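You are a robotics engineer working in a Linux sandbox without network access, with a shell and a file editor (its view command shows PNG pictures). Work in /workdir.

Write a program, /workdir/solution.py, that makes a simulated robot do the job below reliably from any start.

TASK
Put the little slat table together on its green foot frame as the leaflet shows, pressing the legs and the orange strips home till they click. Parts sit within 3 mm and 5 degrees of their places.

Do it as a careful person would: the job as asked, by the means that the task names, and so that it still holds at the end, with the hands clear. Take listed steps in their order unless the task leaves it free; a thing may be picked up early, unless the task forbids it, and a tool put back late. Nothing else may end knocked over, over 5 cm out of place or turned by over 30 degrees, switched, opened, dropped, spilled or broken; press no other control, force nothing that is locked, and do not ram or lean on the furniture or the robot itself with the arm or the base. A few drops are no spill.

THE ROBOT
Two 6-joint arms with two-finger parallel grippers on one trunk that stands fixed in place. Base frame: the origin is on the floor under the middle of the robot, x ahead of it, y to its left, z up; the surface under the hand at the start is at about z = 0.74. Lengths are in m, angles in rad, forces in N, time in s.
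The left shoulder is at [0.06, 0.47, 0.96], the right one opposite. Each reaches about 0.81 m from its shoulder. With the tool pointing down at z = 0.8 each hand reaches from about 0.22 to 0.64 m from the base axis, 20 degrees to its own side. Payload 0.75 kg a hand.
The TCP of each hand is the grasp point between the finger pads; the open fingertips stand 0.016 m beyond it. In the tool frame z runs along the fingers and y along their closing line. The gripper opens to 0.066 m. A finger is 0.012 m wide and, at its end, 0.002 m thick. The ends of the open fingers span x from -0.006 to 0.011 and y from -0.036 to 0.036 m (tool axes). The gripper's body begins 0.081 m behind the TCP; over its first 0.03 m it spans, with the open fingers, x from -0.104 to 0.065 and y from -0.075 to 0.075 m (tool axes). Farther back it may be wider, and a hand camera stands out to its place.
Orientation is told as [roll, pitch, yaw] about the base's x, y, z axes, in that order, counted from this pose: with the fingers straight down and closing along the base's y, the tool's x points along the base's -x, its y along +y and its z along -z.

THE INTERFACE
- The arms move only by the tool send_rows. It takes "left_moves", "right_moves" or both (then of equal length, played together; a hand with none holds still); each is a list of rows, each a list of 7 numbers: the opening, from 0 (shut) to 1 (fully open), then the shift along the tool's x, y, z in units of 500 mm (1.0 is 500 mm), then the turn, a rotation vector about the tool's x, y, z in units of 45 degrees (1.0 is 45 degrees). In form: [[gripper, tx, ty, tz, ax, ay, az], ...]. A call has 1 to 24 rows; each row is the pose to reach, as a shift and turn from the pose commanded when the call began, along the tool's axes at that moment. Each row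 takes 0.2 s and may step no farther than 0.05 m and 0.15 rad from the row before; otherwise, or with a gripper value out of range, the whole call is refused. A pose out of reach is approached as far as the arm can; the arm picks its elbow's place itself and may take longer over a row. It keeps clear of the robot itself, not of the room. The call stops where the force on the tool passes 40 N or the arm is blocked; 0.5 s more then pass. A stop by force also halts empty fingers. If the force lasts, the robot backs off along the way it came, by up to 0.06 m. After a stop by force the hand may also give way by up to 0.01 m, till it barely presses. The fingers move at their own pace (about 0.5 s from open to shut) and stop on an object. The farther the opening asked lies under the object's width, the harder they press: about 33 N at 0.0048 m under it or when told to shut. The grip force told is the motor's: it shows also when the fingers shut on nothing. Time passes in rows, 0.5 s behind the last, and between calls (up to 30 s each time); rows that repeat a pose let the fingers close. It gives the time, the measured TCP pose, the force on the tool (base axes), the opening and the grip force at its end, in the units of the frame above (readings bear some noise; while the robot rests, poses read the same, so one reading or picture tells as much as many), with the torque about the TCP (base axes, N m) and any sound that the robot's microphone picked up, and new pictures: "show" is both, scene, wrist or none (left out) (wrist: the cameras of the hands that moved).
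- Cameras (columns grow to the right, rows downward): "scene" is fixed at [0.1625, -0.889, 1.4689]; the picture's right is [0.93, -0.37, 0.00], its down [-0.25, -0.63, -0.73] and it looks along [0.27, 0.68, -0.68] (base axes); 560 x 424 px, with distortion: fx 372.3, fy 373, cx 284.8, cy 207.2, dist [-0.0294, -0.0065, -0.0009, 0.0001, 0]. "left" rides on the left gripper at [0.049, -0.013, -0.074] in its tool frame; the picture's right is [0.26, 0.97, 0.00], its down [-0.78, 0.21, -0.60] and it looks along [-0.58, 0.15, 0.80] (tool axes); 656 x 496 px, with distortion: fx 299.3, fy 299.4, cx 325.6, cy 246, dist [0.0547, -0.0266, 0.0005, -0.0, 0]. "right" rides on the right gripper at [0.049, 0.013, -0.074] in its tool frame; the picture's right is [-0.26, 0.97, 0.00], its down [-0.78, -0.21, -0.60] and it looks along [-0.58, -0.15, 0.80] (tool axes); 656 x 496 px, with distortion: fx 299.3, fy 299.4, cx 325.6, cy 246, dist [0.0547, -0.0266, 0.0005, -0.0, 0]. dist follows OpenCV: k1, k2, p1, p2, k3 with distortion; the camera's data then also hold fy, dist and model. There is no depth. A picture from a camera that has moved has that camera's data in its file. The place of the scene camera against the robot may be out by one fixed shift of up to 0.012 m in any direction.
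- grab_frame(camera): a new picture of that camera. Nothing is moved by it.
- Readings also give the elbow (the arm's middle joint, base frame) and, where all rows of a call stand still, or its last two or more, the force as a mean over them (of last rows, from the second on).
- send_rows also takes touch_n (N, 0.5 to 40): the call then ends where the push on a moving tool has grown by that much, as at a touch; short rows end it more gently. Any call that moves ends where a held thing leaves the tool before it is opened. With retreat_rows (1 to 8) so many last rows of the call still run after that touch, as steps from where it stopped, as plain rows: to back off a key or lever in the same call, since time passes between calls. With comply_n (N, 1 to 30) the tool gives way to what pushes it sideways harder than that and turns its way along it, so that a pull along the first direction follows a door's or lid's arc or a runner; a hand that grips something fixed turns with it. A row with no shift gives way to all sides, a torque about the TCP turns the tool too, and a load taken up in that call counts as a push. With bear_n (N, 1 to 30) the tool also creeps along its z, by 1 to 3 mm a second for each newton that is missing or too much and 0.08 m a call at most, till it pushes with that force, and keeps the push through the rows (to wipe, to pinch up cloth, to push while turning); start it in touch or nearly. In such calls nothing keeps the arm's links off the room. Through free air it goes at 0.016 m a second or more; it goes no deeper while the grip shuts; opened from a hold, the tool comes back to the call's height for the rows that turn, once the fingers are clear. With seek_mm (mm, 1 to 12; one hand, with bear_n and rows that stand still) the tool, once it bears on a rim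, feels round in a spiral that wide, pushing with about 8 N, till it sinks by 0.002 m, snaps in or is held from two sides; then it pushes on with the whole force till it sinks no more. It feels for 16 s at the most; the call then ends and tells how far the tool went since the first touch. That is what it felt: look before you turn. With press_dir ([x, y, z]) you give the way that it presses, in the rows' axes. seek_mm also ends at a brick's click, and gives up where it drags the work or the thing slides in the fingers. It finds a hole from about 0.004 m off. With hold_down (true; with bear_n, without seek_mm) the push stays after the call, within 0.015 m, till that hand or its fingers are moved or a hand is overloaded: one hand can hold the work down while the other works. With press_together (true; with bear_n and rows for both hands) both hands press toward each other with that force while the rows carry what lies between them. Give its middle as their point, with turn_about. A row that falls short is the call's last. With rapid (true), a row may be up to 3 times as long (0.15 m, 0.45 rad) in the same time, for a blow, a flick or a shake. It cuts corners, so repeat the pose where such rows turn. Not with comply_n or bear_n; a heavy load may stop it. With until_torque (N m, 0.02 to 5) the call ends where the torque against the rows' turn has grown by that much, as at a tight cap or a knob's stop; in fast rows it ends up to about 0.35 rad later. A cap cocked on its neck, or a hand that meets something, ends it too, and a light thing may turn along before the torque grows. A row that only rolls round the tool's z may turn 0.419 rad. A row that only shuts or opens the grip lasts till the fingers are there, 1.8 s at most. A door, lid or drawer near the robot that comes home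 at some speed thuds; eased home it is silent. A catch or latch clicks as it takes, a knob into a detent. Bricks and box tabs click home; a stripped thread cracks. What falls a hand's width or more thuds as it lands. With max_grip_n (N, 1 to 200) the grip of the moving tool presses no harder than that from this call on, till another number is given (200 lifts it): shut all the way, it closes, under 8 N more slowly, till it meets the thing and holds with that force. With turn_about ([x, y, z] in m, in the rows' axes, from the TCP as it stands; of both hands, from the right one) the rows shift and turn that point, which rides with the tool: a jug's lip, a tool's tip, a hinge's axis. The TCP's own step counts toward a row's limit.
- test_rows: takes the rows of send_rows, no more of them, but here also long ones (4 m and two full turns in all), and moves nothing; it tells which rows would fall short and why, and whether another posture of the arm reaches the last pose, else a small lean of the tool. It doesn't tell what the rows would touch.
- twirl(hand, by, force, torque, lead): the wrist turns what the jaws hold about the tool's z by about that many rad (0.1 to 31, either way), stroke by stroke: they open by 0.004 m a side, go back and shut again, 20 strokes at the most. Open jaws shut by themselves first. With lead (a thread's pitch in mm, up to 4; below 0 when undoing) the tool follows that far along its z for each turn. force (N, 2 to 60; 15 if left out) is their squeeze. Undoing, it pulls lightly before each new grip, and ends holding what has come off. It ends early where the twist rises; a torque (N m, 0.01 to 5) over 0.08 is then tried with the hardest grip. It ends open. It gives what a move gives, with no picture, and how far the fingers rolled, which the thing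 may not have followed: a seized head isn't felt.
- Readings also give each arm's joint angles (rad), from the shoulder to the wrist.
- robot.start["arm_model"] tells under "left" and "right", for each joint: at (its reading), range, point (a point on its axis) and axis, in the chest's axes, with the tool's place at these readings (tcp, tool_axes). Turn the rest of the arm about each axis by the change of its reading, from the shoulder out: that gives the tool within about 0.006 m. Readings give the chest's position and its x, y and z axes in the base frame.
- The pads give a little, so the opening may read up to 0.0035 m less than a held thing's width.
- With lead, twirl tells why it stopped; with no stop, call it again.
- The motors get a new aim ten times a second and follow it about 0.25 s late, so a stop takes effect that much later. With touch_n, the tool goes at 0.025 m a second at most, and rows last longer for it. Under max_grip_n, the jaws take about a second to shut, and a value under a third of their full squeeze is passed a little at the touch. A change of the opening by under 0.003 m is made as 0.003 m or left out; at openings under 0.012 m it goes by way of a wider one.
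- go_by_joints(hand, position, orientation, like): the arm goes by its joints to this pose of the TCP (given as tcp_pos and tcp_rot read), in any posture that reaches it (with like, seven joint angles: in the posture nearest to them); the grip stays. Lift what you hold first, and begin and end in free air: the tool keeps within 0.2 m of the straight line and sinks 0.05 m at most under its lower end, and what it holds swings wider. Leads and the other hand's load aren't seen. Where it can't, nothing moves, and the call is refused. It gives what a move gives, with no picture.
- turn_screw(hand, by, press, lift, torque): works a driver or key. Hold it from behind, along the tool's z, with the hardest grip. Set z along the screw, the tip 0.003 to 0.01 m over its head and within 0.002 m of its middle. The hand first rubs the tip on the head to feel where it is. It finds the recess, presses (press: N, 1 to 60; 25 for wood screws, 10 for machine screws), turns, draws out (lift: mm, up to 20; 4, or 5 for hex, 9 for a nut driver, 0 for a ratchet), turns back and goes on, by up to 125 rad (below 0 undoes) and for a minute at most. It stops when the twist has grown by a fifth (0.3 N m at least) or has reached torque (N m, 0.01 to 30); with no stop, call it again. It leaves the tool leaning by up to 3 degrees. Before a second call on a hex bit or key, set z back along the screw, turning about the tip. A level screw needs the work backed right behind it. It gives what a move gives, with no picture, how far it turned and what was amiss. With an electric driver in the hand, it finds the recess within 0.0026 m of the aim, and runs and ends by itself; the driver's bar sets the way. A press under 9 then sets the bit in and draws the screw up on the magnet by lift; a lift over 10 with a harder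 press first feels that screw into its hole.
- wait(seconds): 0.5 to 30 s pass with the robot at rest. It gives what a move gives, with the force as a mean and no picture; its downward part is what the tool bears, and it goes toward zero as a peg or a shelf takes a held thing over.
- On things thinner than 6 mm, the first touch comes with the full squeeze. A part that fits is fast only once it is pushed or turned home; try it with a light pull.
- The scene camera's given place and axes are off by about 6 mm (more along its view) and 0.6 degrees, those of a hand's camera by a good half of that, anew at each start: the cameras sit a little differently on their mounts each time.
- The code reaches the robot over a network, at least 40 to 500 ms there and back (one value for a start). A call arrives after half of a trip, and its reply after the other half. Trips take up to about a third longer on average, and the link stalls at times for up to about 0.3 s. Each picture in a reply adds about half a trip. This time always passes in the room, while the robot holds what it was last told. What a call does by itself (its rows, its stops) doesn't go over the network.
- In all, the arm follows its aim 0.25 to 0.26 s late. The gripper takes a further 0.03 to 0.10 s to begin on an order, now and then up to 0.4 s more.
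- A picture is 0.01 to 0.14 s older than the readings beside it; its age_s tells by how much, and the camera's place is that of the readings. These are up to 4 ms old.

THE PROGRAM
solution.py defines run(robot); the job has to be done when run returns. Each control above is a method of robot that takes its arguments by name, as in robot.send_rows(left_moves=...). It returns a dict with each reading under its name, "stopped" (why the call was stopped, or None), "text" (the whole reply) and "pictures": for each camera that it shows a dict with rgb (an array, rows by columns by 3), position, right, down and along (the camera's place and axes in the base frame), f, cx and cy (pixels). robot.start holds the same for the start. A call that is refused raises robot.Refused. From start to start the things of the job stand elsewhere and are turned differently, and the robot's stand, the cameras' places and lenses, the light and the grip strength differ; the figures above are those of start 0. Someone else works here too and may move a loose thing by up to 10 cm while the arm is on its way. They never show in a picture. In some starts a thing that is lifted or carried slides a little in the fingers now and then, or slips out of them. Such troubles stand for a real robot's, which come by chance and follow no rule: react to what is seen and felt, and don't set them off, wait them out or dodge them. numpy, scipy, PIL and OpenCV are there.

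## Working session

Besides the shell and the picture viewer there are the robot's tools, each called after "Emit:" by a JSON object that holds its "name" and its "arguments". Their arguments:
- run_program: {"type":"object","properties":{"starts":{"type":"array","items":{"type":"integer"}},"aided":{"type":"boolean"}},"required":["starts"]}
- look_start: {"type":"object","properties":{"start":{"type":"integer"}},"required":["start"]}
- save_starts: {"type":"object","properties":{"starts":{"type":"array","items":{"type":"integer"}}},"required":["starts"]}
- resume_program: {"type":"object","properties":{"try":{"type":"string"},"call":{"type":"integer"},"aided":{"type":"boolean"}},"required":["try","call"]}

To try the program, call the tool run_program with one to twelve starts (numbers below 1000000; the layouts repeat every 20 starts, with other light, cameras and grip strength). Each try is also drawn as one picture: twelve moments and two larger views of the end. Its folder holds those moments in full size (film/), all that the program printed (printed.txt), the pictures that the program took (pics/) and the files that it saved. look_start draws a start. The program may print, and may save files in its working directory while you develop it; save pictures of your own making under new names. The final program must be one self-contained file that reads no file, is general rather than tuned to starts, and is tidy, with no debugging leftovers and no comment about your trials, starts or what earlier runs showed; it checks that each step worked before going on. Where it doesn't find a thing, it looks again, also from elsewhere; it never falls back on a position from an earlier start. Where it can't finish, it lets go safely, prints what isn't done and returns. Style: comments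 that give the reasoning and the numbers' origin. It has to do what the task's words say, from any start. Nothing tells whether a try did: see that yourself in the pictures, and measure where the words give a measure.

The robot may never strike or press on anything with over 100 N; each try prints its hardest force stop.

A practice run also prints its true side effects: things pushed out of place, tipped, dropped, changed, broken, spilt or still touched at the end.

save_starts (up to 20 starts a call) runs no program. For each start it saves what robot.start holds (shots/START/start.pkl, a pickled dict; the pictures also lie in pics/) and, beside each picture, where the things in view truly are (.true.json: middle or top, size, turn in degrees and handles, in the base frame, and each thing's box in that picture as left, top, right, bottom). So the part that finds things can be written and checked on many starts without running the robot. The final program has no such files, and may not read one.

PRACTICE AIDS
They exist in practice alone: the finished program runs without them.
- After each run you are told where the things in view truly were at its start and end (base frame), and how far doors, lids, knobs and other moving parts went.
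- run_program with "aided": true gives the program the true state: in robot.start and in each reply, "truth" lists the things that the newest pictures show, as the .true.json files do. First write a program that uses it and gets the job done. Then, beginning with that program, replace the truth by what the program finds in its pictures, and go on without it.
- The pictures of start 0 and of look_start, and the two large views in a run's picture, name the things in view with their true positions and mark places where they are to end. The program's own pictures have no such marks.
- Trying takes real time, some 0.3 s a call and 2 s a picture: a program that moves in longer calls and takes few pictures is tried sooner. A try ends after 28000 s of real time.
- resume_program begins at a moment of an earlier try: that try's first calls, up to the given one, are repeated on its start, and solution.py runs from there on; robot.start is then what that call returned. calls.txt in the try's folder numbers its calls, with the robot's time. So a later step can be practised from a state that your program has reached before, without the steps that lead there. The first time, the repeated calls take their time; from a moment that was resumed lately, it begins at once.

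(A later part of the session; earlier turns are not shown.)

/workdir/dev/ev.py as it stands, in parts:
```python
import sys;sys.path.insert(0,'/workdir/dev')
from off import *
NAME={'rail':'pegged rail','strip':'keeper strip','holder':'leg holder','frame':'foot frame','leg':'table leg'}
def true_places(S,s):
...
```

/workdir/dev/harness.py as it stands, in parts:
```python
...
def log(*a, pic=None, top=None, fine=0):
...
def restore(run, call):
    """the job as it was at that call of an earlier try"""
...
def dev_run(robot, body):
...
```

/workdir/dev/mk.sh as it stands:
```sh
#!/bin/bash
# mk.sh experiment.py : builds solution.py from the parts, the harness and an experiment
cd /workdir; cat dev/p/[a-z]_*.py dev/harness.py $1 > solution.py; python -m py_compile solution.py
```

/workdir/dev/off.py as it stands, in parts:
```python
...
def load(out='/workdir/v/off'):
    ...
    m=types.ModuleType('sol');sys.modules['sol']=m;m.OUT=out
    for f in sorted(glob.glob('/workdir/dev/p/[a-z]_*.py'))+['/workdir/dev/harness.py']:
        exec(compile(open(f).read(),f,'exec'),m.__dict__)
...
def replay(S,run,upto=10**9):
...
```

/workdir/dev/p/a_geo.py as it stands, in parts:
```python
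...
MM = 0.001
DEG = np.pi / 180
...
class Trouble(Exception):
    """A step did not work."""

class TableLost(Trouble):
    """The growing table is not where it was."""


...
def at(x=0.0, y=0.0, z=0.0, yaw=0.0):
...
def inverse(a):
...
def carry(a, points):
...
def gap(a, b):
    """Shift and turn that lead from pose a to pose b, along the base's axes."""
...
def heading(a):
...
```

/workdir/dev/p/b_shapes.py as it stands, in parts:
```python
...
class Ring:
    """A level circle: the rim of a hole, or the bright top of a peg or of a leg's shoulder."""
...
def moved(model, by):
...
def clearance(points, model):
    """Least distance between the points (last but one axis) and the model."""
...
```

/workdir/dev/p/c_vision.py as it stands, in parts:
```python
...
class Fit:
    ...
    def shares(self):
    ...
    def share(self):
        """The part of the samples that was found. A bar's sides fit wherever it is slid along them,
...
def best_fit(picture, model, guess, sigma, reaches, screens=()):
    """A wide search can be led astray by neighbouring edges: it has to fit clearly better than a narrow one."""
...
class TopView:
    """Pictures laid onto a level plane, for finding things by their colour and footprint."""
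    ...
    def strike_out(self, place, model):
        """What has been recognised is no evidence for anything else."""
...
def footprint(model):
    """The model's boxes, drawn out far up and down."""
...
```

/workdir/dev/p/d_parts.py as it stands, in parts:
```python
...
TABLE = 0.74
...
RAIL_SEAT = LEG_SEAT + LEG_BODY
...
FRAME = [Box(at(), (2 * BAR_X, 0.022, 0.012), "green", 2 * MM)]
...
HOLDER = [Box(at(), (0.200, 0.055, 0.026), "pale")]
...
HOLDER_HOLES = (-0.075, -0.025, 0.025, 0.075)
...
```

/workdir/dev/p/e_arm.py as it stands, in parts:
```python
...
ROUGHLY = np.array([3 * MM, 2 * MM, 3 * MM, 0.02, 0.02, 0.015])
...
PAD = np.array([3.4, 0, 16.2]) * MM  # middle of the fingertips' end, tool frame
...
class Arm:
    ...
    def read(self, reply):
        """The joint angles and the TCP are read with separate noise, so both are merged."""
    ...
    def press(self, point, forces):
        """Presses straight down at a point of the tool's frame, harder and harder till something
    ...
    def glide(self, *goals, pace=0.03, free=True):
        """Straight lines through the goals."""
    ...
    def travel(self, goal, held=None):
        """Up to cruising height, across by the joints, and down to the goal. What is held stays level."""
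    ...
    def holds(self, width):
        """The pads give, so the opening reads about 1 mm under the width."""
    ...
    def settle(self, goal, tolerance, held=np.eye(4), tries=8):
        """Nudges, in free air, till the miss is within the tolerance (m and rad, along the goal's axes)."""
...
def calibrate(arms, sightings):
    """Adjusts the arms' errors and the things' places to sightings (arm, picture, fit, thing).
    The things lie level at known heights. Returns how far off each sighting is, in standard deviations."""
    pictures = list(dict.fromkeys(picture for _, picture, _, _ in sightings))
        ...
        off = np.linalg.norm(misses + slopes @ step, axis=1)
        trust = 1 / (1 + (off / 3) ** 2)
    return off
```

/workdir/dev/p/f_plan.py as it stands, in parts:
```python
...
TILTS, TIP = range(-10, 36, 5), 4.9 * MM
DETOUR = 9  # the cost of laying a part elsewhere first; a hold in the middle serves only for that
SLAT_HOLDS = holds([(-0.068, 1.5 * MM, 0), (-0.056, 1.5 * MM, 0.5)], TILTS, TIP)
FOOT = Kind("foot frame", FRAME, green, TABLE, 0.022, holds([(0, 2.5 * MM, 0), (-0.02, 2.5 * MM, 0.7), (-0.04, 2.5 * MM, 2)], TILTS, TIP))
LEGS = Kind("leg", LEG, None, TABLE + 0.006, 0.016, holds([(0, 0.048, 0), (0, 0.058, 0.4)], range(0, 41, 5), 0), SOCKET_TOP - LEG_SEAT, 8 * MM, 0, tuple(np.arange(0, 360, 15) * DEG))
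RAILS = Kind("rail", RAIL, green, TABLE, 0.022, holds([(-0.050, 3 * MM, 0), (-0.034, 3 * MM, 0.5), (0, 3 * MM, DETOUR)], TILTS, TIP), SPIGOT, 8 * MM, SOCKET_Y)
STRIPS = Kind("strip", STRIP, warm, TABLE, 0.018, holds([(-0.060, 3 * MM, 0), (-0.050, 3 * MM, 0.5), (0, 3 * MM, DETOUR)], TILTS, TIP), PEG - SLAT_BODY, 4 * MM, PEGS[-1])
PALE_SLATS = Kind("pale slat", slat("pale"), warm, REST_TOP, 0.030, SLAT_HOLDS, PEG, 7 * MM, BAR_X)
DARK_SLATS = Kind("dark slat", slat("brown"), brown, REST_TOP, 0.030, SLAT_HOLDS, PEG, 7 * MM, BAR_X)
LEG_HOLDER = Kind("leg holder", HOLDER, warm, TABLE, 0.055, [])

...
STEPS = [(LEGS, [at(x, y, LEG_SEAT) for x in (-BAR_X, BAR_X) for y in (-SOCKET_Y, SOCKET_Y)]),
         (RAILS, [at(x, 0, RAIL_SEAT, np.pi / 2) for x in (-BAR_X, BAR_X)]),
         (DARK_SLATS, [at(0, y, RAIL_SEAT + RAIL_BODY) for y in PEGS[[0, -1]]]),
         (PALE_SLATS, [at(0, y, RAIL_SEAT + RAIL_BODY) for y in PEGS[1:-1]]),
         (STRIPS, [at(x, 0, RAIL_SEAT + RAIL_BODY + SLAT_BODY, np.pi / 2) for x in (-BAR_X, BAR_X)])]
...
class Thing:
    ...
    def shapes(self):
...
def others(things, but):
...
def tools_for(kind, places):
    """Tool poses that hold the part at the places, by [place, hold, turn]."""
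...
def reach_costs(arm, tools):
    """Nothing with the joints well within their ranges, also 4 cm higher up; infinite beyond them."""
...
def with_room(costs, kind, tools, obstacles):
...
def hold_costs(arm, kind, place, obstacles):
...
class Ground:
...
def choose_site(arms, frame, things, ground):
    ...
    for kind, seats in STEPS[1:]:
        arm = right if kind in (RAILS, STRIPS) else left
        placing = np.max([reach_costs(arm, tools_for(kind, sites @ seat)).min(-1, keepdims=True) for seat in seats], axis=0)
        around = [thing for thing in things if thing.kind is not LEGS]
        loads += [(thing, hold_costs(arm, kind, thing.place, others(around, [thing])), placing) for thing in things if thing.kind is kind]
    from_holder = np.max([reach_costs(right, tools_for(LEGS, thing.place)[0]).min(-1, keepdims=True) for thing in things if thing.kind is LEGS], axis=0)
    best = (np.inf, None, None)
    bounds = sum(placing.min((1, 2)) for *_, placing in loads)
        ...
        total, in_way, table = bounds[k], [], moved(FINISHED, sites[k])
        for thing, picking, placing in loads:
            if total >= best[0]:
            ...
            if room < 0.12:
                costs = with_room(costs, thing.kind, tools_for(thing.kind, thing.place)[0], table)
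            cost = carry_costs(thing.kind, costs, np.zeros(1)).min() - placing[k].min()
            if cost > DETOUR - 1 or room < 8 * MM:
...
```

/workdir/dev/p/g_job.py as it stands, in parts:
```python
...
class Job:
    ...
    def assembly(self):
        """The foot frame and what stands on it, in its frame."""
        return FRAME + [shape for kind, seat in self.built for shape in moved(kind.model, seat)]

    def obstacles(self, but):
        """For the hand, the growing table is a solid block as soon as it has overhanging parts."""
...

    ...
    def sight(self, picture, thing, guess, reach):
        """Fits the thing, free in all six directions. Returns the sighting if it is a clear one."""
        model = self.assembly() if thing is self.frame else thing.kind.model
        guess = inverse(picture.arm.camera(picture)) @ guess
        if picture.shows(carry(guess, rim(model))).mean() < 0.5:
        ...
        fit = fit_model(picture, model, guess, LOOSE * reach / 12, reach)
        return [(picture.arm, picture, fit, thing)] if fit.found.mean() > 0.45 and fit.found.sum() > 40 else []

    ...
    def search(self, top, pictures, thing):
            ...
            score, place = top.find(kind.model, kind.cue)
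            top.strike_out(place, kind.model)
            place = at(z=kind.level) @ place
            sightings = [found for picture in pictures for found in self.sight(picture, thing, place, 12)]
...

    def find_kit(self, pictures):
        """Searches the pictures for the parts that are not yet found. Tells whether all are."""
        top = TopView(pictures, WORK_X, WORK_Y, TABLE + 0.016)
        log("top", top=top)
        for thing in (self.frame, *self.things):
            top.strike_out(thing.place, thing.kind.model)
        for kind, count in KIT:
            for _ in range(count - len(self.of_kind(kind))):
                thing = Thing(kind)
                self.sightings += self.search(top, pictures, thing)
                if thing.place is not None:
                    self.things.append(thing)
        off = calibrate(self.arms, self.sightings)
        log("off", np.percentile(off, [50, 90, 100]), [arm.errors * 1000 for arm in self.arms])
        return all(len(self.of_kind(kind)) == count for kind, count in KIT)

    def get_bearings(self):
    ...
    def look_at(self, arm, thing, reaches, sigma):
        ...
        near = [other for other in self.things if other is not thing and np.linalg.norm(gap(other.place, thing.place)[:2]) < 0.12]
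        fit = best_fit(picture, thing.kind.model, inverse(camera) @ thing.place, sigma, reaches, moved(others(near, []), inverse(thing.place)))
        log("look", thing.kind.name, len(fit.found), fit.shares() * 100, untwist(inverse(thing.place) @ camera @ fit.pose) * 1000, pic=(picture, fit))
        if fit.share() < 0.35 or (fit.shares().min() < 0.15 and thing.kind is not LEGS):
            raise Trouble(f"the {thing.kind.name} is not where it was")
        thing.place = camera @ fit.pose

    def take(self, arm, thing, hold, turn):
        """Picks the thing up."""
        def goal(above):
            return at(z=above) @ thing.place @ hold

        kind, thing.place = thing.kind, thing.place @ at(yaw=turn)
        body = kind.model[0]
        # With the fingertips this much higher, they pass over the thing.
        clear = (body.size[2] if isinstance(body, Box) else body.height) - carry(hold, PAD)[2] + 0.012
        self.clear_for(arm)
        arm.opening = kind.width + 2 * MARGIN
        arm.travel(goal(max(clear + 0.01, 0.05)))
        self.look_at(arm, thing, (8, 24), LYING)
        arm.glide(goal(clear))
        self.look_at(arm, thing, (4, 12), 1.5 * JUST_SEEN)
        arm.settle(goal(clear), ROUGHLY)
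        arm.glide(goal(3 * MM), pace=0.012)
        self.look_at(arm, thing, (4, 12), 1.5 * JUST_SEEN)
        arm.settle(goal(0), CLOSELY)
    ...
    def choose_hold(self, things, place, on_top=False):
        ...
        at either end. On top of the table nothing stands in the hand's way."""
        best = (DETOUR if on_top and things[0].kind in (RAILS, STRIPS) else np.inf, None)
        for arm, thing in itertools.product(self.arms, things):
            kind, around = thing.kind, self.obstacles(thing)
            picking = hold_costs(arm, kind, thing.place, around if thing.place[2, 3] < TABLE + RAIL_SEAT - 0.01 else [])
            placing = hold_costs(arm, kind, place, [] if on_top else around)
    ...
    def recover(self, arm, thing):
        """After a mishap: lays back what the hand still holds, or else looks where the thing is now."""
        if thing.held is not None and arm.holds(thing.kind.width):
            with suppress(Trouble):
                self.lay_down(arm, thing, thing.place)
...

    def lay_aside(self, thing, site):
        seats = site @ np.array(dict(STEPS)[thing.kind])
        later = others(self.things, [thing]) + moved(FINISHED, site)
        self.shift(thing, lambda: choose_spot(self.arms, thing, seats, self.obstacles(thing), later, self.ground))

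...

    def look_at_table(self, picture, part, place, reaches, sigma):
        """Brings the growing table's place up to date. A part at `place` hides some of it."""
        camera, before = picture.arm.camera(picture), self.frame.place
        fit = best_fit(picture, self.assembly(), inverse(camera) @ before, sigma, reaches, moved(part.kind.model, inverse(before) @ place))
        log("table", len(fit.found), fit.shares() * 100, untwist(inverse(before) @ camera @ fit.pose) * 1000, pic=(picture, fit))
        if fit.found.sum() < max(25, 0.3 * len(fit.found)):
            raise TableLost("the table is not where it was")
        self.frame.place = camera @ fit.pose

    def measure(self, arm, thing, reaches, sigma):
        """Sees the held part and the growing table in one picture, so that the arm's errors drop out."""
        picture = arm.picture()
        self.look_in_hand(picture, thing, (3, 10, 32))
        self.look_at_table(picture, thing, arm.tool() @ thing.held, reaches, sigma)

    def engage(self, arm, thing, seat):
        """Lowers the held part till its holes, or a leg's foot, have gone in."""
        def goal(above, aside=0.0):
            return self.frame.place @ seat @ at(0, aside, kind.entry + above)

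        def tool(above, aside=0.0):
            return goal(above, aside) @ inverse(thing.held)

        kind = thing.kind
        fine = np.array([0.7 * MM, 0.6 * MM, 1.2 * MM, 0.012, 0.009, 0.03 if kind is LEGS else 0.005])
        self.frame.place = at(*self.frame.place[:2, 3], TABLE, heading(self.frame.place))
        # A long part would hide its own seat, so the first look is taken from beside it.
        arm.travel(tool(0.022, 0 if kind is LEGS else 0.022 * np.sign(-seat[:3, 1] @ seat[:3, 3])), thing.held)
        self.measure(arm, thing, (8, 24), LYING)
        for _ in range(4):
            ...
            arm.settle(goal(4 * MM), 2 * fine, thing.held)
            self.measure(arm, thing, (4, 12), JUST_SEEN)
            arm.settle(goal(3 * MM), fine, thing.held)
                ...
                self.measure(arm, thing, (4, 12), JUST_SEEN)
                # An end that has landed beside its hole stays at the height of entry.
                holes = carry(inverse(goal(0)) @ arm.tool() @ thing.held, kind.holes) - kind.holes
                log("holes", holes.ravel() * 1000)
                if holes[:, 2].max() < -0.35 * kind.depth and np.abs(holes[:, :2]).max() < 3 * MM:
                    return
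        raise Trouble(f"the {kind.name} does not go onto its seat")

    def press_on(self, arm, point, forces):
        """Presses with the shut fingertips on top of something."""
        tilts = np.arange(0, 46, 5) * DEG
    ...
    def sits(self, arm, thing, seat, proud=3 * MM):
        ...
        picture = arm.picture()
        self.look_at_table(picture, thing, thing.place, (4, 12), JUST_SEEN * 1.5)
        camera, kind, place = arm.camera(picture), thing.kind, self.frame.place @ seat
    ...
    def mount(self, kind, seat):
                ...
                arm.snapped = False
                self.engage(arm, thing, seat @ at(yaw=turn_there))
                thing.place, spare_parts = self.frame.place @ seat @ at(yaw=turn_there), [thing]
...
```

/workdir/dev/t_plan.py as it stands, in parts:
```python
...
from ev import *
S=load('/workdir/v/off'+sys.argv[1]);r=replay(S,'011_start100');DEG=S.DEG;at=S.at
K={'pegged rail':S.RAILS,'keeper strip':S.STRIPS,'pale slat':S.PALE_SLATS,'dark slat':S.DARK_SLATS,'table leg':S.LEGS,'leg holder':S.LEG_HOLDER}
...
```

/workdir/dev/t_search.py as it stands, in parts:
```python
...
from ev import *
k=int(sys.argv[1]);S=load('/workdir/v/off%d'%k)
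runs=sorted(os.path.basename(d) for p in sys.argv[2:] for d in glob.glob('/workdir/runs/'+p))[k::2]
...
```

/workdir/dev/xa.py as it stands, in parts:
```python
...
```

```bash
cd /workdir/dev; python - <<'E'
def sub(f,a,b,n=1):
    s=open('p/'+f).read(); assert s.count(a)==n,(f,a,s.count(a)); open('p/'+f,'w').write(s.replace(a,b))
g='g_job.py'
sub(g,'''    def obstacles(self, but):''','''    def model_of(self, thing):
        return self.assembly() if thing is self.frame else thing.kind.model

    def obstacles(self, but):''')
sub(g,'''        model = self.assembly() if thing is self.frame else thing.kind.model
''','''        model = self.model_of(thing)
''')
sub(g,'fit.found.mean() > 0.45 and fit.found.sum() > 40','min(fit.found.mean(), fit.share()) > 0.45 and fit.found.sum() > 40')
sub(g,'''            top.strike_out(place, kind.model)
            place = at''','''            if score < 0.3:  # a real part scores 0.5 to 0.9, a drawing on the leaflet about 0.2
                break
            top.strike_out(place, kind.model)
            place = at''')
sub(g,'''        """Searches the pictures for the parts that are not yet found. Tells whether all are."""
        top = TopView(pictures, WORK_X, WORK_Y, TABLE + 0.016)
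        log("top", top=top)
        for thing in (self.frame, *self.things):
            top.strike_out(thing.place, thing.kind.model)
        for kind, count in KIT:
            for _ in range(count - len(self.of_kind(kind))):
                thing = Thing(kind)
                self.sightings += self.search(top, pictures, thing)
                if thing.place is not None:
                    self.things.append(thing)
        off = calibrate(self.arms, self.sightings)
        log("off", np.percentile(off, [50, 90, 100]), [arm.errors * 1000 for arm in self.arms])
        return all(len(self.of_kind(kind)) == count for kind, count in KIT)
''','''        """Searches the pictures for the loose parts. Tells whether all are found."""
        top = TopView(pictures, WORK_X, WORK_Y, TABLE + 0.016)
        log("top", top=top)
        top.strike_out(self.frame.place, FRAME)
        things = [Thing(kind) for kind, count in KIT for _ in range(count)]
        sightings = [sighting for thing in things for sighting in self.search(top, pictures, thing)]
        calibrate(self.arms, self.sightings + sightings)
        log("errors", [arm.errors * 1000 for arm in self.arms])
        self.things = [thing for thing in things if thing.place is not None]
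        return len(self.things) == len(things)
''')
sub('e_arm.py',''' known heights. Returns how far off each sighting is, in standard deviations."""''',''' known heights."""''')
sub('e_arm.py','''        trust = 1 / (1 + (off / 3) ** 2)
    return off
''','''        trust = 1 / (1 + (off / 3) ** 2)  # a sighting over three standard deviations off counts little
''')
sub(g,'''        fit = best_fit(picture, thing.kind.model, inverse(camera) @ thing.place, sigma, reaches, moved(others(near, []), inverse(thing.place)))
''','''        # A leg is too slim for a wide search, so narrow ones are started round about.
        steps = (0, -sigma[0], sigma[0]) if thing.kind is LEGS else (0,)
        guesses = [at(x, y) @ thing.place for x in steps for y in steps]
        fit = max((best_fit(picture, thing.kind.model, inverse(camera) @ guess, sigma, reaches, moved(others(near, []), inverse(guess)))
                   for guess in guesses), key=Fit.share)
''')
sub(g,'''        if fit.share() < 0.35 or (fit.shares().min() < 0.15 and thing.kind is not LEGS):
''','''        if fit.share() < 0.35 or (thing.kind.span and fit.shares()[:2].min() < 0.15):
''')
sub(g,'''        def goal(above):
            return at(z=above) @ place @ inverse(thing.held)

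        entry = HOLDER[0].size[2] if thing.kind is LEGS else 0
        arm.travel(goal(entry + 0.03), thing.held)
        self.look_in_hand(arm.picture(), thing, (4, 12, 32))
        arm.glide(goal(entry + 0.01))
        arm.settle(at(z=entry + 0.006) @ place, ROUGHLY, thing.held)
''','''        def goal(above):
            return at(z=above) @ place @ inverse(thing.held)

        if thing.kind is LEGS:
            # A leg stands only in the holder, whose holes are as narrow as a socket.
            holder, = self.of_kind(LEG_HOLDER)
            local = inverse(holder.place) @ place
            x, top = min(HOLDER_HOLES, key=lambda x: abs(x - local[0, 3])), HOLDER[0].size[2]
            self.engage(arm, thing, holder, [*HOLDER, Ring(at(x, 0, top), 0.0087, "hole")], at(x, 0, top - LEGS.entry, heading(local)))
            place = holder.place @ at(x, 0, LEGS.level - TABLE, heading(local))
        else:
            arm.travel(goal(0.03), thing.held)
            self.look_in_hand(arm.picture(), thing, (4, 12, 32))
            arm.glide(goal(0.01))
            arm.settle(at(z=0.006) @ place, ROUGHLY, thing.held)
''')
sub(g,'''    def look_at_table(self, picture, part, place, reaches, sigma):
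        """Brings the growing table's place up to date. A part at `place` hides some of it."""
        camera, before = picture.arm.camera(picture), self.frame.place
        fit = best_fit(picture, self.assembly(), inverse(camera) @ before, sigma, reaches, moved(part.kind.model, inverse(before) @ place))
''','''    def look_at_base(self, picture, base, model, screens, reaches, sigma):
        """Brings up to date the place of what a part is put on. The part, `screens`, hides some of it."""
        camera, before = picture.arm.camera(picture), base.place
        fit = best_fit(picture, model, inverse(camera) @ before, sigma, reaches, moved(screens, inverse(before)))
''')
sub(g,'''        if fit.found.sum() < max(25, 0.3 * len(fit.found)):
            raise TableLost("the table is not where it was")
        self.frame.place = camera @ fit.pose

    def measure(self, arm, thing, reaches, sigma):
        """Sees the held part and the growing table in one picture, so that the arm's errors drop out."""
        picture = arm.picture()
        self.look_in_hand(picture, thing, (3, 10, 32))
        self.look_at_table(picture, thing, arm.tool() @ thing.held, reaches, sigma)

    def engage(self, arm, thing, seat):
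        """Lowers the held part till its holes, or a leg's foot, have gone in."""
        def goal(above, aside=0.0):
            return self.frame.place @ seat @ at(0, aside, kind.entry + above)

        def tool(above, aside=0.0):
            return goal(above, aside) @ inverse(thing.held)

''','''        if fit.found.sum() < max(10, 0.25 * len(fit.found)):
            raise BaseLost(f"the {base.kind.name} is not where it was")
        base.place = camera @ fit.pose

    def engage(self, arm, thing, base, model, seat):
        """Lowers the held part onto a seat of the base till its holes, or a leg's foot, have gone in."""
        def goal(above, aside=0.0):
            return base.place @ seat @ at(0, aside, kind.entry + above)

        def tool(above, aside=0.0):
            return goal(above, aside) @ inverse(thing.held)

        def measure(reaches=(4, 12), sigma=JUST_SEEN):
            """Part and base are seen in one picture, so that the arm's errors drop out."""
            picture = arm.picture()
            self.look_in_hand(picture, thing, (3, 10, 32))
            self.look_at_base(picture, base, model, moved(kind.model, arm.tool() @ thing.held), reaches, sigma)

''')
sub(g,'self.frame.place = at(*self.frame.place[:2, 3], TABLE, heading(self.frame.place))','base.place = at(*base.place[:2, 3], TABLE, heading(base.place))')
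sub(g,'self.measure(arm, thing, (8, 24), LYING)','measure((8, 24), LYING)')
sub(g,'self.measure(arm, thing, (4, 12), JUST_SEEN)','measure()',2)
sub(g,'''                # An end that has landed beside its hole stays at the height of entry.
                holes = carry(inverse(goal(0)) @ arm.tool() @ thing.held, kind.holes) - kind.holes
                log("holes", holes.ravel() * 1000)
                if holes[:, 2].max() < -0.35 * kind.depth and np.abs(holes[:, :2]).max() < 3 * MM:
                    return
''','''                holes = carry(inverse(goal(0)) @ arm.tool() @ thing.held, kind.holes) - kind.holes
                log("holes", holes.ravel() * 1000)
                # An end that has landed beside its hole stays at the height of entry. A strip sinks
                # too little to tell by that, but the pegs' tips guide it in from 2 mm off.
                sunk, aside = -holes[:, 2].max(), np.abs(holes[:, :2]).max()
                if (sunk > 0.35 * kind.depth and aside < 3 * MM) or (kind is STRIPS and aside < 1.3 * MM):
                    return
''')
sub(g,'self.look_at_table(picture, thing, thing.place, (4, 12), JUST_SEEN * 1.5)','self.look_at_base(picture, self.frame, self.assembly(), thing.shapes(), (4, 12), JUST_SEEN * 1.5)')
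sub(g,'self.engage(arm, thing, seat @ at(yaw=turn_there))','self.engage(arm, thing, self.frame, self.assembly(), seat @ at(yaw=turn_there))')
sub(g,'TableLost','BaseLost')
sub('a_geo.py','''class TableLost(Trouble):
    """The growing table is not where it was."""''','''class BaseLost(Trouble):
    """What a part is to be put on is not where it was."""''')
sub(g,'''        if thing.held is not None and arm.holds(thing.kind.width):
            with''','''        if thing.held is not None and arm.holds(thing.kind.width) and not self.on_frame(thing):
            with''')
sub(g,'''    def obstacles(self, but):''','''    def on_frame(self, thing):
        """Whether the thing has been put on one of its seats."""
        seats = dict(STEPS).get(thing.kind, [])
        return any(np.linalg.norm(gap(self.frame.place @ seat, thing.place)[:3]) < 0.02 for seat in seats)

    def obstacles(self, but):''')
sub(g,'around if thing.place[2, 3] < TABLE + RAIL_SEAT - 0.01 else []','around if thing.place[2, 3] < TABLE + RAIL_SEAT - 0.01 else []')
sub(g,'best = (DETOUR if on_top and things[0].kind in (RAILS, STRIPS) else np.inf, None)','best = (DETOUR if on_top else np.inf, None)')
sub(g,'''    def lay_aside(self, thing, site):
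''','''    def lay_aside(self, thing, site):
        if thing.kind is LEGS:
            raise Trouble("the legs cannot be brought within reach")
''')
f='f_plan.py'
sub(f,'''DETOUR = 9  # the cost of laying a part elsewhere first; a hold in the middle serves only for that
SLAT_HOLDS = holds([(-0.068, 1.5 * MM, 0), (-0.056, 1.5 * MM, 0.5)], TILTS, TIP)
''','''DETOUR = 9  # the cost of laying a part elsewhere first; for that, any hold along it will do


def bar_holds(best, second, z):
    anywhere = [(x, z, DETOUR + 10 * abs(x)) for x in np.linspace(-0.075, 0.075, 7)]
    return holds([(best, z, 0), (second, z, 0.5)], TILTS, TIP) + holds(anywhere, range(-20, 41, 10), TIP)


SLAT_HOLDS = bar_holds(-0.068, -0.056, 1.5 * MM)
''')
sub(f,'holds([(-0.050, 3 * MM, 0), (-0.034, 3 * MM, 0.5), (0, 3 * MM, DETOUR)], TILTS, TIP)','bar_holds(-0.050, -0.034, 3 * MM)')
sub(f,'holds([(-0.060, 3 * MM, 0), (-0.050, 3 * MM, 0.5), (0, 3 * MM, DETOUR)], TILTS, TIP)','bar_holds(-0.060, -0.050, 3 * MM)')
sub(f,'''        arm = right if kind in (RAILS, STRIPS) else left
        placing = np.max([reach_costs(arm, tools_for(kind, sites @ seat)).min(-1, keepdims=True) for seat in seats], axis=0)
        around = [thing for thing in things if thing.kind is not LEGS]
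        loads += [(thing, hold_costs(arm, kind, thing.place, others(around, [thing])), placing) for thing in things if thing.kind is kind]
''','''        arm = right if kind in (RAILS, STRIPS) else left
        direct = replace(kind, holds=[(hold, cost) for hold, cost in kind.holds if cost < DETOUR])
        placing = np.max([reach_costs(arm, tools_for(direct, sites @ seat)).min(-1, keepdims=True) for seat in seats], axis=0)
        around = [thing for thing in things if thing.kind is not LEGS]
        loads += [(thing, direct, hold_costs(arm, direct, thing.place, others(around, [thing])), placing) for thing in things if thing.kind is kind]
''')
sub(f,'for thing, picking, placing in loads:','for thing, kind, picking, placing in loads:')
sub(f,'with_room(costs, thing.kind, tools_for(thing.kind, thing.place)[0], table)','with_room(costs, kind, tools_for(kind, thing.place)[0], table)')
sub(f,'cost = carry_costs(thing.kind, costs, np.zeros(1))','cost = carry_costs(kind, costs, np.zeros(1))')
E
./mk.sh dev/xa.py
cat > t_move.py <<'E'
# random moves of a bar just before it is taken: is there still a way?
import sys,time;sys.path.insert(0,'/workdir/dev')
from ev import *
S=load('/workdir/v/off'+sys.argv[1]);r=replay(S,'011_start100');DEG=S.DEG;at=S.at
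K={'pegged rail':S.RAILS,'keeper strip':S.STRIPS,'pale slat':S.PALE_SLATS,'dark slat':S.DARK_SLATS,'table leg':S.LEGS,'leg holder':S.LEG_HOLDER}
S.log=lambda *a,**k:None;rng=np.random.default_rng(1);tot=np.zeros(4,int)
for s in range(int(sys.argv[1]),20,2):
    if s==18: continue
    job=S.Job(r)
    tp=true_places(S,s);job.things=things=[S.Thing(K[n],p) for n in K for p in tp[n]];job.frame=frame=S.Thing(S.FOOT,tp['foot frame'][0]);t=time.time();job.ground=S.Ground([frame,*things])
    def shift(thing,choose): thing.place=choose()
    job.shift=shift;msg=[]
    def mount(kind,seat):
        w=job.choose_hold(job.of_kind(kind),frame.place@seat,kind is not S.LEGS)
        th=w[1] if w else job.of_kind(kind)[0];p0=th.place
        for _ in range(8 if kind in(S.RAILS,S.STRIPS) else 0):
            a=rng.uniform(0,6.3);d=rng.uniform(.05,.1);p=at(d*np.cos(a),d*np.sin(a))@p0@at(yaw=rng.uniform(-.2,.2))
            pts=S.rim(S.moved(kind.model,p))
            if S.clearance(pts,S.footprint([*S.PLATFORM,*S.others(job.things,[th]),*S.moved(S.FRAME,frame.place)]))<0.015: continue
            th.place=p
            if job.choose_hold([th],frame.place@seat,True): tot[0]+=1;continue
            if min(S.hold_costs(a,kind,p,job.obstacles(th)).min() for a in job.arms)==np.inf: tot[2]+=1;msg.append(f'{kind.name}{np.round(p[:2,3]*1000)} {S.heading(p)/DEG:.0f} gap {S.clearance(pts,S.footprint(S.moved(S.FINISHED,frame.place)))*1000:.0f}');continue
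            tot[1]+=1
        th.place=p0;job.things.remove(th);job.built.append((kind,seat))
    job.mount=mount;S.checkpoint=lambda j:None
    try: job.make_room();job.build()
    except S.Trouble as e: msg.append(str(e))
    print(s,np.round(frame.place[:2,3]*1000),round(S.heading(frame.place)/DEG),msg,tot,'%.0fs'%(time.time()-t),flush=True)
E
(python t_move.py 0 > /tmp/tp0 2>&1 & python t_move.py 1 > /tmp/tp1 2>&1; wait); cat /tmp/tp0 /tmp/tp1 | cut -c1-220
```

```text
0 [380.0 -74.0] 130 [] [16  0  0  0] 19s
2 [440.0 -2.0] 130 [] [28  0  0  0] 13s
4 [488.0 -86.0] 120 [] [43  0  0  0] 7s
6 [344.0 -74.0] 110 [] [62  1  0  0] 12s
8 [368.0 22.0] 160 [] [77  1  0  0] 22s
10 [452.0 22.0] 140 [] [93  2  0  0] 8s
12 [416.0 10.0] 150 [] [106   4   0   0] 13s
14 [332.0 46.0] 170 [] [118   4   0   0] 21s
16 [332.0 -62.0] 110 [] [134   4   0   0] 11s
1 [392.0 22.0] 150 [] [14  0  0  0] 13s
3 [368.0 -2.0] 150 [] [21  0  0  0] 11s
5 [344.0 -2.0] 150 ['rail[336.0 -174.0] -5 gap 18'] [31  1  1  0] 14s
7 [380.0 -98.0] 120 ['strip[678.0 -368.0] -62 gap 161'] [45  2  2  0] 17s
9 [344.0 22.0] 160 [] [51  2  2  0] 11s
11 [476.0 -2.0] 150 [] [63  2  2  0] 9s
13 [332.0 -50.0] 110 ['strip[225.0 -450.0] -99 gap 156'] [69  3  3  0] 14s
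15 [428.0 -2.0] 130 ['rail[296.0 -70.0] 135 gap 22'] [80  3  4  0] 10s
17 [392.0 -38.0] 140 [] [92  3  4  0] 14s
19 [344.0 58.0] 160 [] [103   3   4   0] 13s
```

```bash
cd /workdir/dev; cat > ed.py <<'E'
def sub(f,a,b,n=1):
    f='/workdir/dev/p/'+{'a':'a_geo','b':'b_shapes','c':'c_vision','d':'d_parts','e':'e_arm','f':'f_plan','g':'g_job','h':'h_run'}.get(f,f)+'.py'
    s=open(f).read(); assert s.count(a)==n,(f,a,s.count(a)); open(f,'w').write(s.replace(a,b))
E
python - <<'E'
from ed import sub
sub('g','''    def on_frame(self, thing):
        """Whether the thing has been put on one of its seats."""
        seats = dict(STEPS).get(thing.kind, [])
        return any(np.linalg.norm(gap(self.frame.place @ seat, thing.place)[:3]) < 0.02 for seat in seats)

''','')
sub('g',' and not self.on_frame(thing):',':')
sub('g','''            for _ in range(2):
                if not arm.snapped:
                    arm.press(PAD, (12, 18, 22, 26, 30, 33))
        self.release(arm, leg, 0.07)
        return arm.snapped
''','''            for _ in range(2):
                if not arm.snapped:
                    arm.press(PAD, (12, 18, 22, 26, 30, 33))
''')
sub('g','''            return self.drive_leg_home(arm, thing, seat)
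''','''            with suppress(Trouble):  # however the push ends, the leg stands in its socket
                self.drive_leg_home(arm, thing, seat)
            self.release(arm, thing, 0.07)
            return arm.snapped
''')
sub('g','''            local = inverse(holder.place) @ place
            x, top = min(HOLDER_HOLES, key=lambda x: abs(x - local[0, 3])), HOLDER[0].size[2]
''','''            local, top = inverse(holder.place) @ place, HOLDER[0].size[2]
            taken = [(inverse(holder.place) @ leg.place)[0, 3] for leg in self.of_kind(LEGS) if leg is not thing]
            x = min(HOLDER_HOLES, key=lambda x: abs(x - local[0, 3]) + sum(abs(x - other) < 0.02 for other in taken))
''')
E
cat > xb.py <<'E'
def body(robot):
    job=restore('020_start315',53)
    for arm in job.arms: arm.robot=robot
    for leg in job.of_kind(LEGS)[:3]:
        arm,thing,hold,turn,tt=job.choose_hold([leg],job.frame.place@STEPS[0][1][0])
        job.take(arm,thing,hold,turn);arm.travel(at(-0.05,0.05,0.1)@arm.tool(),thing.held)
        job.recover(arm,thing)
    job.build();job.clear_for()
def run(robot): dev_run(robot, body)
E
./mk.sh dev/xb.py; sed -n 50,56p ../runs/020_start315/calls.txt | cut -c1-100
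```

```text
50 103.5 s send_rows
51 104.8 s send_rows
52 106.0 s send_rows
53 107.1 s send_rows
54 114.8 s send_rows
55 115.7 s send_rows
56 120.7 s send_rows
```

Emit:
{"name": "resume_program", "arguments": {"try": "020_start315", "call": 53, "aided": true}}

```text
start 315: the program ran to its end; ended at 849 s after 573 calls; force stops 0; side effects: none; picture: runs/021_start315/film.png
truly, at the start (base frame, m): foot frame middle [0.456, -0.009, 0.757], turned -177.0 degrees; pegged rail middle [0.245, -0.081, 0.754], turned 37.0 degrees; pegged rail middle [0.557, -0.321, 0.754], turned -3.0 degrees; dark slat middle [0.341, 0.371, 0.756], turned 13.0 degrees; pale slat middle [0.329, 0.42, 0.756], turned 13.0 degrees; pale slat middle [0.352, 0.322, 0.756], turned 13.0 degrees; pale slat middle [0.363, 0.273, 0.756], turned 13.0 degrees; pale slat middle [0.385, 0.176, 0.756], turned 13.0 degrees; dark slat middle [0.374, 0.225, 0.756], turned 13.0 degrees; table leg middle [0.488, -0.181, 0.797], turned -88.0 degrees; table leg middle [0.489, -0.231, 0.797], turned -88.0 degrees; table leg middle [0.49, -0.281, 0.797], turned -88.0 degrees; table leg middle [0.492, -0.331, 0.797], turned -88.0 degrees; keeper strip middle [0.323, -0.221, 0.746], turned -83.0 degrees; keeper strip middle [0.281, -0.384, 0.746], turned -113.0 degrees; slat rest middle [0.357, 0.298, 0.746], turned -77.0 degrees
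truly, at the end (base frame, m): foot frame middle [0.43, 0.001, 0.757], turned 131.0 degrees; pegged rail middle [0.369, 0.073, 0.856], turned -50.0 degrees; pegged rail middle [0.493, -0.071, 0.856], turned -49.0 degrees; dark slat middle [0.496, 0.057, 0.861], turned -49.0 degrees; pale slat middle [0.469, 0.035, 0.861], turned -49.0 degrees; pale slat middle [0.417, -0.01, 0.861], turned -49.0 degrees; pale slat middle [0.392, -0.031, 0.861], turned -49.0 degrees; pale slat middle [0.444, 0.012, 0.861], turned -50.0 degrees; dark slat middle [0.366, -0.054, 0.861], turned -49.0 degrees; table leg middle [0.441, -0.115, 0.803], turned -91.0 degrees; keeper strip middle [0.493, -0.071, 0.871], turned 130.0 degrees; keeper strip middle [0.369, 0.073, 0.871], turned 130.0 degrees; slat rest middle [0.357, 0.298, 0.746], turned -77.0 degrees; leg holder middle [0.488, -0.257, 0.753], turned -89.0 degrees
```

```bash
cd /workdir/runs; grep -v nudge 021_start315/log.txt | awk '{n=substr($1,2)+0} n<=150' | grep -E "table|holes|laid|TROUBLE|HOLD|look" | cut -c1-150; grep -E "TROUBLE" 021_start315/log.txt; python ../dev/stats.py '020_*' '021_*' | grep -E "share|holes|sits off"
```

```text
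#53 HOLD leg 0.9 right [2.0 -87.3] 
#57 look leg 78 [81.8 66.7 93.1] [0.2 0.0 0.2 -0.4 0.2 -0.0] [001]
#59 look leg 78 [81.8 66.7 89.7] [0.2 -0.1 0.2 -0.5 0.2 0.0] [002]
#61 look leg 78 [81.8 66.7 93.1] [0.0 0.4 0.3 0.0 0.6 0.0] [003]
#67 table 125 [94.7 94.1 0.0] [0.1 1.4 0.1 3.6 -0.6 -4.4] [005]
#70 table 73 [95.5 87.9 0.0] [-0.0 -0.2 -0.1 0.1 -0.1 1.0] [007]
#75 table 69 [87.2 85.3 0.0] [0.1 -0.8 0.0 0.2 -0.7 0.6] [009]
#75 holes [-0.8 -0.0 -7.9 -0.8 -0.0 -7.9] 
#76 laid [-0.5 1.2 -0.7 0.0 5.1 -0.3] 
#78 HOLD leg 0.4 right [0.5 -174.5] 
#80 look leg 78 [81.8 73.3 93.1] [0.4 0.4 0.4 -0.7 0.3 -0.0] [010]
#82 look leg 78 [81.8 80.0 94.8] [0.0 -0.6 0.1 -0.7 -0.2 -0.0] [011]
#84 look leg 78 [81.8 66.7 93.1] [-0.4 0.8 0.2 0.1 0.9 0.0] [012]
#92 table 111 [85.7 67.7 0.0] [-0.1 0.7 0.6 3.6 -0.4 -0.3] [014]
#94 table 112 [84.9 63.3 0.0] [0.2 -0.1 -0.1 1.0 -0.0 1.0] [016]
#100 table 103 [83.1 56.7 0.0] [-0.1 -0.1 -0.1 1.1 0.6 -0.1] [018]
#100 holes [1.1 -0.3 -7.7 1.1 -0.3 -7.7] 
#101 laid [-0.6 -0.3 -0.1 -2.1 2.1 0.5] 
#103 HOLD leg 0.4 right [0.5 -174.5] 
#105 look leg 78 [81.8 66.7 91.4] [0.0 -0.0 0.2 -1.2 -0.4 0.0] [019]
#107 look leg 78 [63.6 66.7 91.4] [0.1 -0.1 0.3 -0.3 0.3 -0.0] [020]
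#109 look leg 78 [72.7 73.3 96.6] [0.0 0.0 0.3 -0.3 -1.0 0.0] [021]
#116 table 129 [84.7 77.1 0.0] [-0.4 0.2 0.8 4.1 2.3 2.4] [023]
#118 table 127 [82.5 73.5 0.0] [0.4 -0.4 -0.4 1.3 -0.3 0.4] [025]
#131 table 118 [78.4 58.8 0.0] [-0.2 -0.1 0.2 0.6 0.2 0.4] [027]
#131 holes [0.3 0.3 -7.4 0.3 0.3 -7.4] 
#132 laid [-0.4 -1.0 -0.5 2.5 -1.6 2.4] 
#134 HOLD leg 2.7 right [-6.5 -610.9] 
#136 look leg 79 [76.9 71.4 94.8] [0.4 1.0 2.2 3.4 0.3 0.0] [028]
#138 look leg 79 [76.9 64.3 94.8] [-0.3 -0.6 -0.9 -2.3 -0.2 0.0] [029]
#140 look leg 65 [60.0 75.0 79.3] [0.2 0.1 -0.3 -0.7 -0.7 -0.0] [030]
#145 table 45 [50.0 36.0 68.8] [-1.6 0.4 -0.0 -0.3 -0.2 9.2] [032]
#546 TROUBLE the strip is not where it was 
holes xy       dark   n 20 [0.5 1.  1.4] 306 #298 -5.8]
holes xy       leg    n 51 [0.5 3.  5.3] 315 #167 1.4]
holes xy       pale   n 42 [0.7 1.1 1.7] 315 #539 -6.2]
holes xy       rail   n 25 [0.8 1.5 1.9] 302 #266 -6.5]
holes xy       strip  n 39 [0.6 1.4 2.1] 314 #489 -1.5]
holes z        dark   n 20 [7.2 4.7 4.3] 311 #328 -4.7]
holes z        leg    n 51 [7.3 1.3 1.8] 315 #293 1.8]
holes z        pale   n 42 [6.  3.6 1.5] 303 #368 -1.5]
holes z        rail   n 25 [5.8 1.  0.1] 305 #269 0.1]
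holes z        strip  n 39 [1.4 0.1 1.2] 314 #486 -1.1]
in minshare    dark   n 60 [65.2 28.9  0. ] 315 #395 [103]
in minshare    foot   n 10 [39.5 32.8 28.1] 315 #49 [005]
in minshare    leg    n144 [60.  23.7  0. ] 302 #96 [018]
in minshare    pale   n122 [81.9 50.6  0. ] 315 #446 [125]
in minshare    rail   n 68 [75.8 65.3  0. ] 315 #340 [081]
in minshare    strip  n 90 [83.3 56.1  0. ] 315 #564 [172]
in share       dark   n 60 [72.5 54.7 32.8] 315 #431 [118]
in share       foot   n 10 [54.4 45.1 44.6] 305 #56 [005]
in share       leg    n144 [72.4 54.8 39.9] 316 #138 [030]
in share       pale   n122 [87.7 73.6 52.8] 315 #530 [160]
in share       rail   n 68 [80.1 70.  47. ] 315 #377 [096]
in share       strip  n 90 [87.7 61.8 32. ] 315 #601 [183]
look minshare  dark   n 63 [62.5 58.5  0. ] 315 #384 [100]
look minshare  foot   n 46 [50.5 30.   0. ] 308 #51 [007]
look minshare  leg    n136 [66.7 36.6  0. ] 309 #195 [039]
look minshare  pale   n123 [91.3 60.9  0. ] 315 #437 [122]
look minshare  rail   n 67 [84.1 31.1  0. ] 311 #236 [057]
look minshare  strip  n 70 [86.8  0.   0. ] 303 #549 [173]
look share     dark   n 63 [73.7 62.4 45.9] 315 #388 [102]
look share     foot   n 46 [64.2 53.   9.2] 308 #39 [002]
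look share     leg    n136 [78.7 63.1 15. ] 315 #89 [018]
look share     pale   n123 [94.2 78.3 62.4] 315 #520 [157]
look share     rail   n 67 [86.8 61.7 22.4] 311 #236 [057]
look share     strip  n 70 [90.8 49.5  0.3] 303 #549 [173]
sits minshare  dark   n 20 [69.8 25.7  0. ] 315 #408 [110]
sits minshare  pale   n 40 [80.  61.2  0. ] 315 #458 [132]
sits minshare  rail   n 20 [75.8 61.7  0. ] 315 #356 [088]
sits minshare  strip  n 19 [90.9 38.2  0. ] 315 #577 [179]
sits off       dark   n 20 [0.9 1.1 1.3] 302 #347 [085]
sits off       pale   n 40 [0.8 1.3 2.2] 316 #499 [148]
sits off       rail   n 20 [1.  1.7 2.2] 306 #237 [058]
sits share     dark   n 20 [78.1 53.7 38.9] 315 #435 [121]
sits share     pale   n 40 [88.  78.6 58.3] 315 #543 [165]
sits share     rail   n 20 [83.3 76.  55.5] 315 #356 [088]
sits share     strip  n 19 [94.  68.  52.9] 315 #577 [179]
table minshare dark   n 80 [67.7 32.2  0. ] 305 #318 [083]
table minshare leg    n143 [49.5 22.1  0. ] 315 #100 [018]
table minshare pale   n162 [57.  31.8  0. ] 305 #370 [105]
table minshare rail   n 87 [56.1 32.3  0. ] 302 #254 [059]
table minshare strip  n106 [53.5 20.   0. ] 303 #536 [171]
table share    dark   n 80 [77.  58.6 46.7] 315 #426 [117]
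table share    leg    n143 [63.5 53.4 33.6] 315 #78 [014]
table share    pale   n162 [66.  51.1 39. ] 316 #459 [133]
table share    rail   n 87 [70.1 57.5 45. ] 314 #261 [056]
table share    strip  n106 [62.7 51.4 31.7] 315 #609 [188]
```

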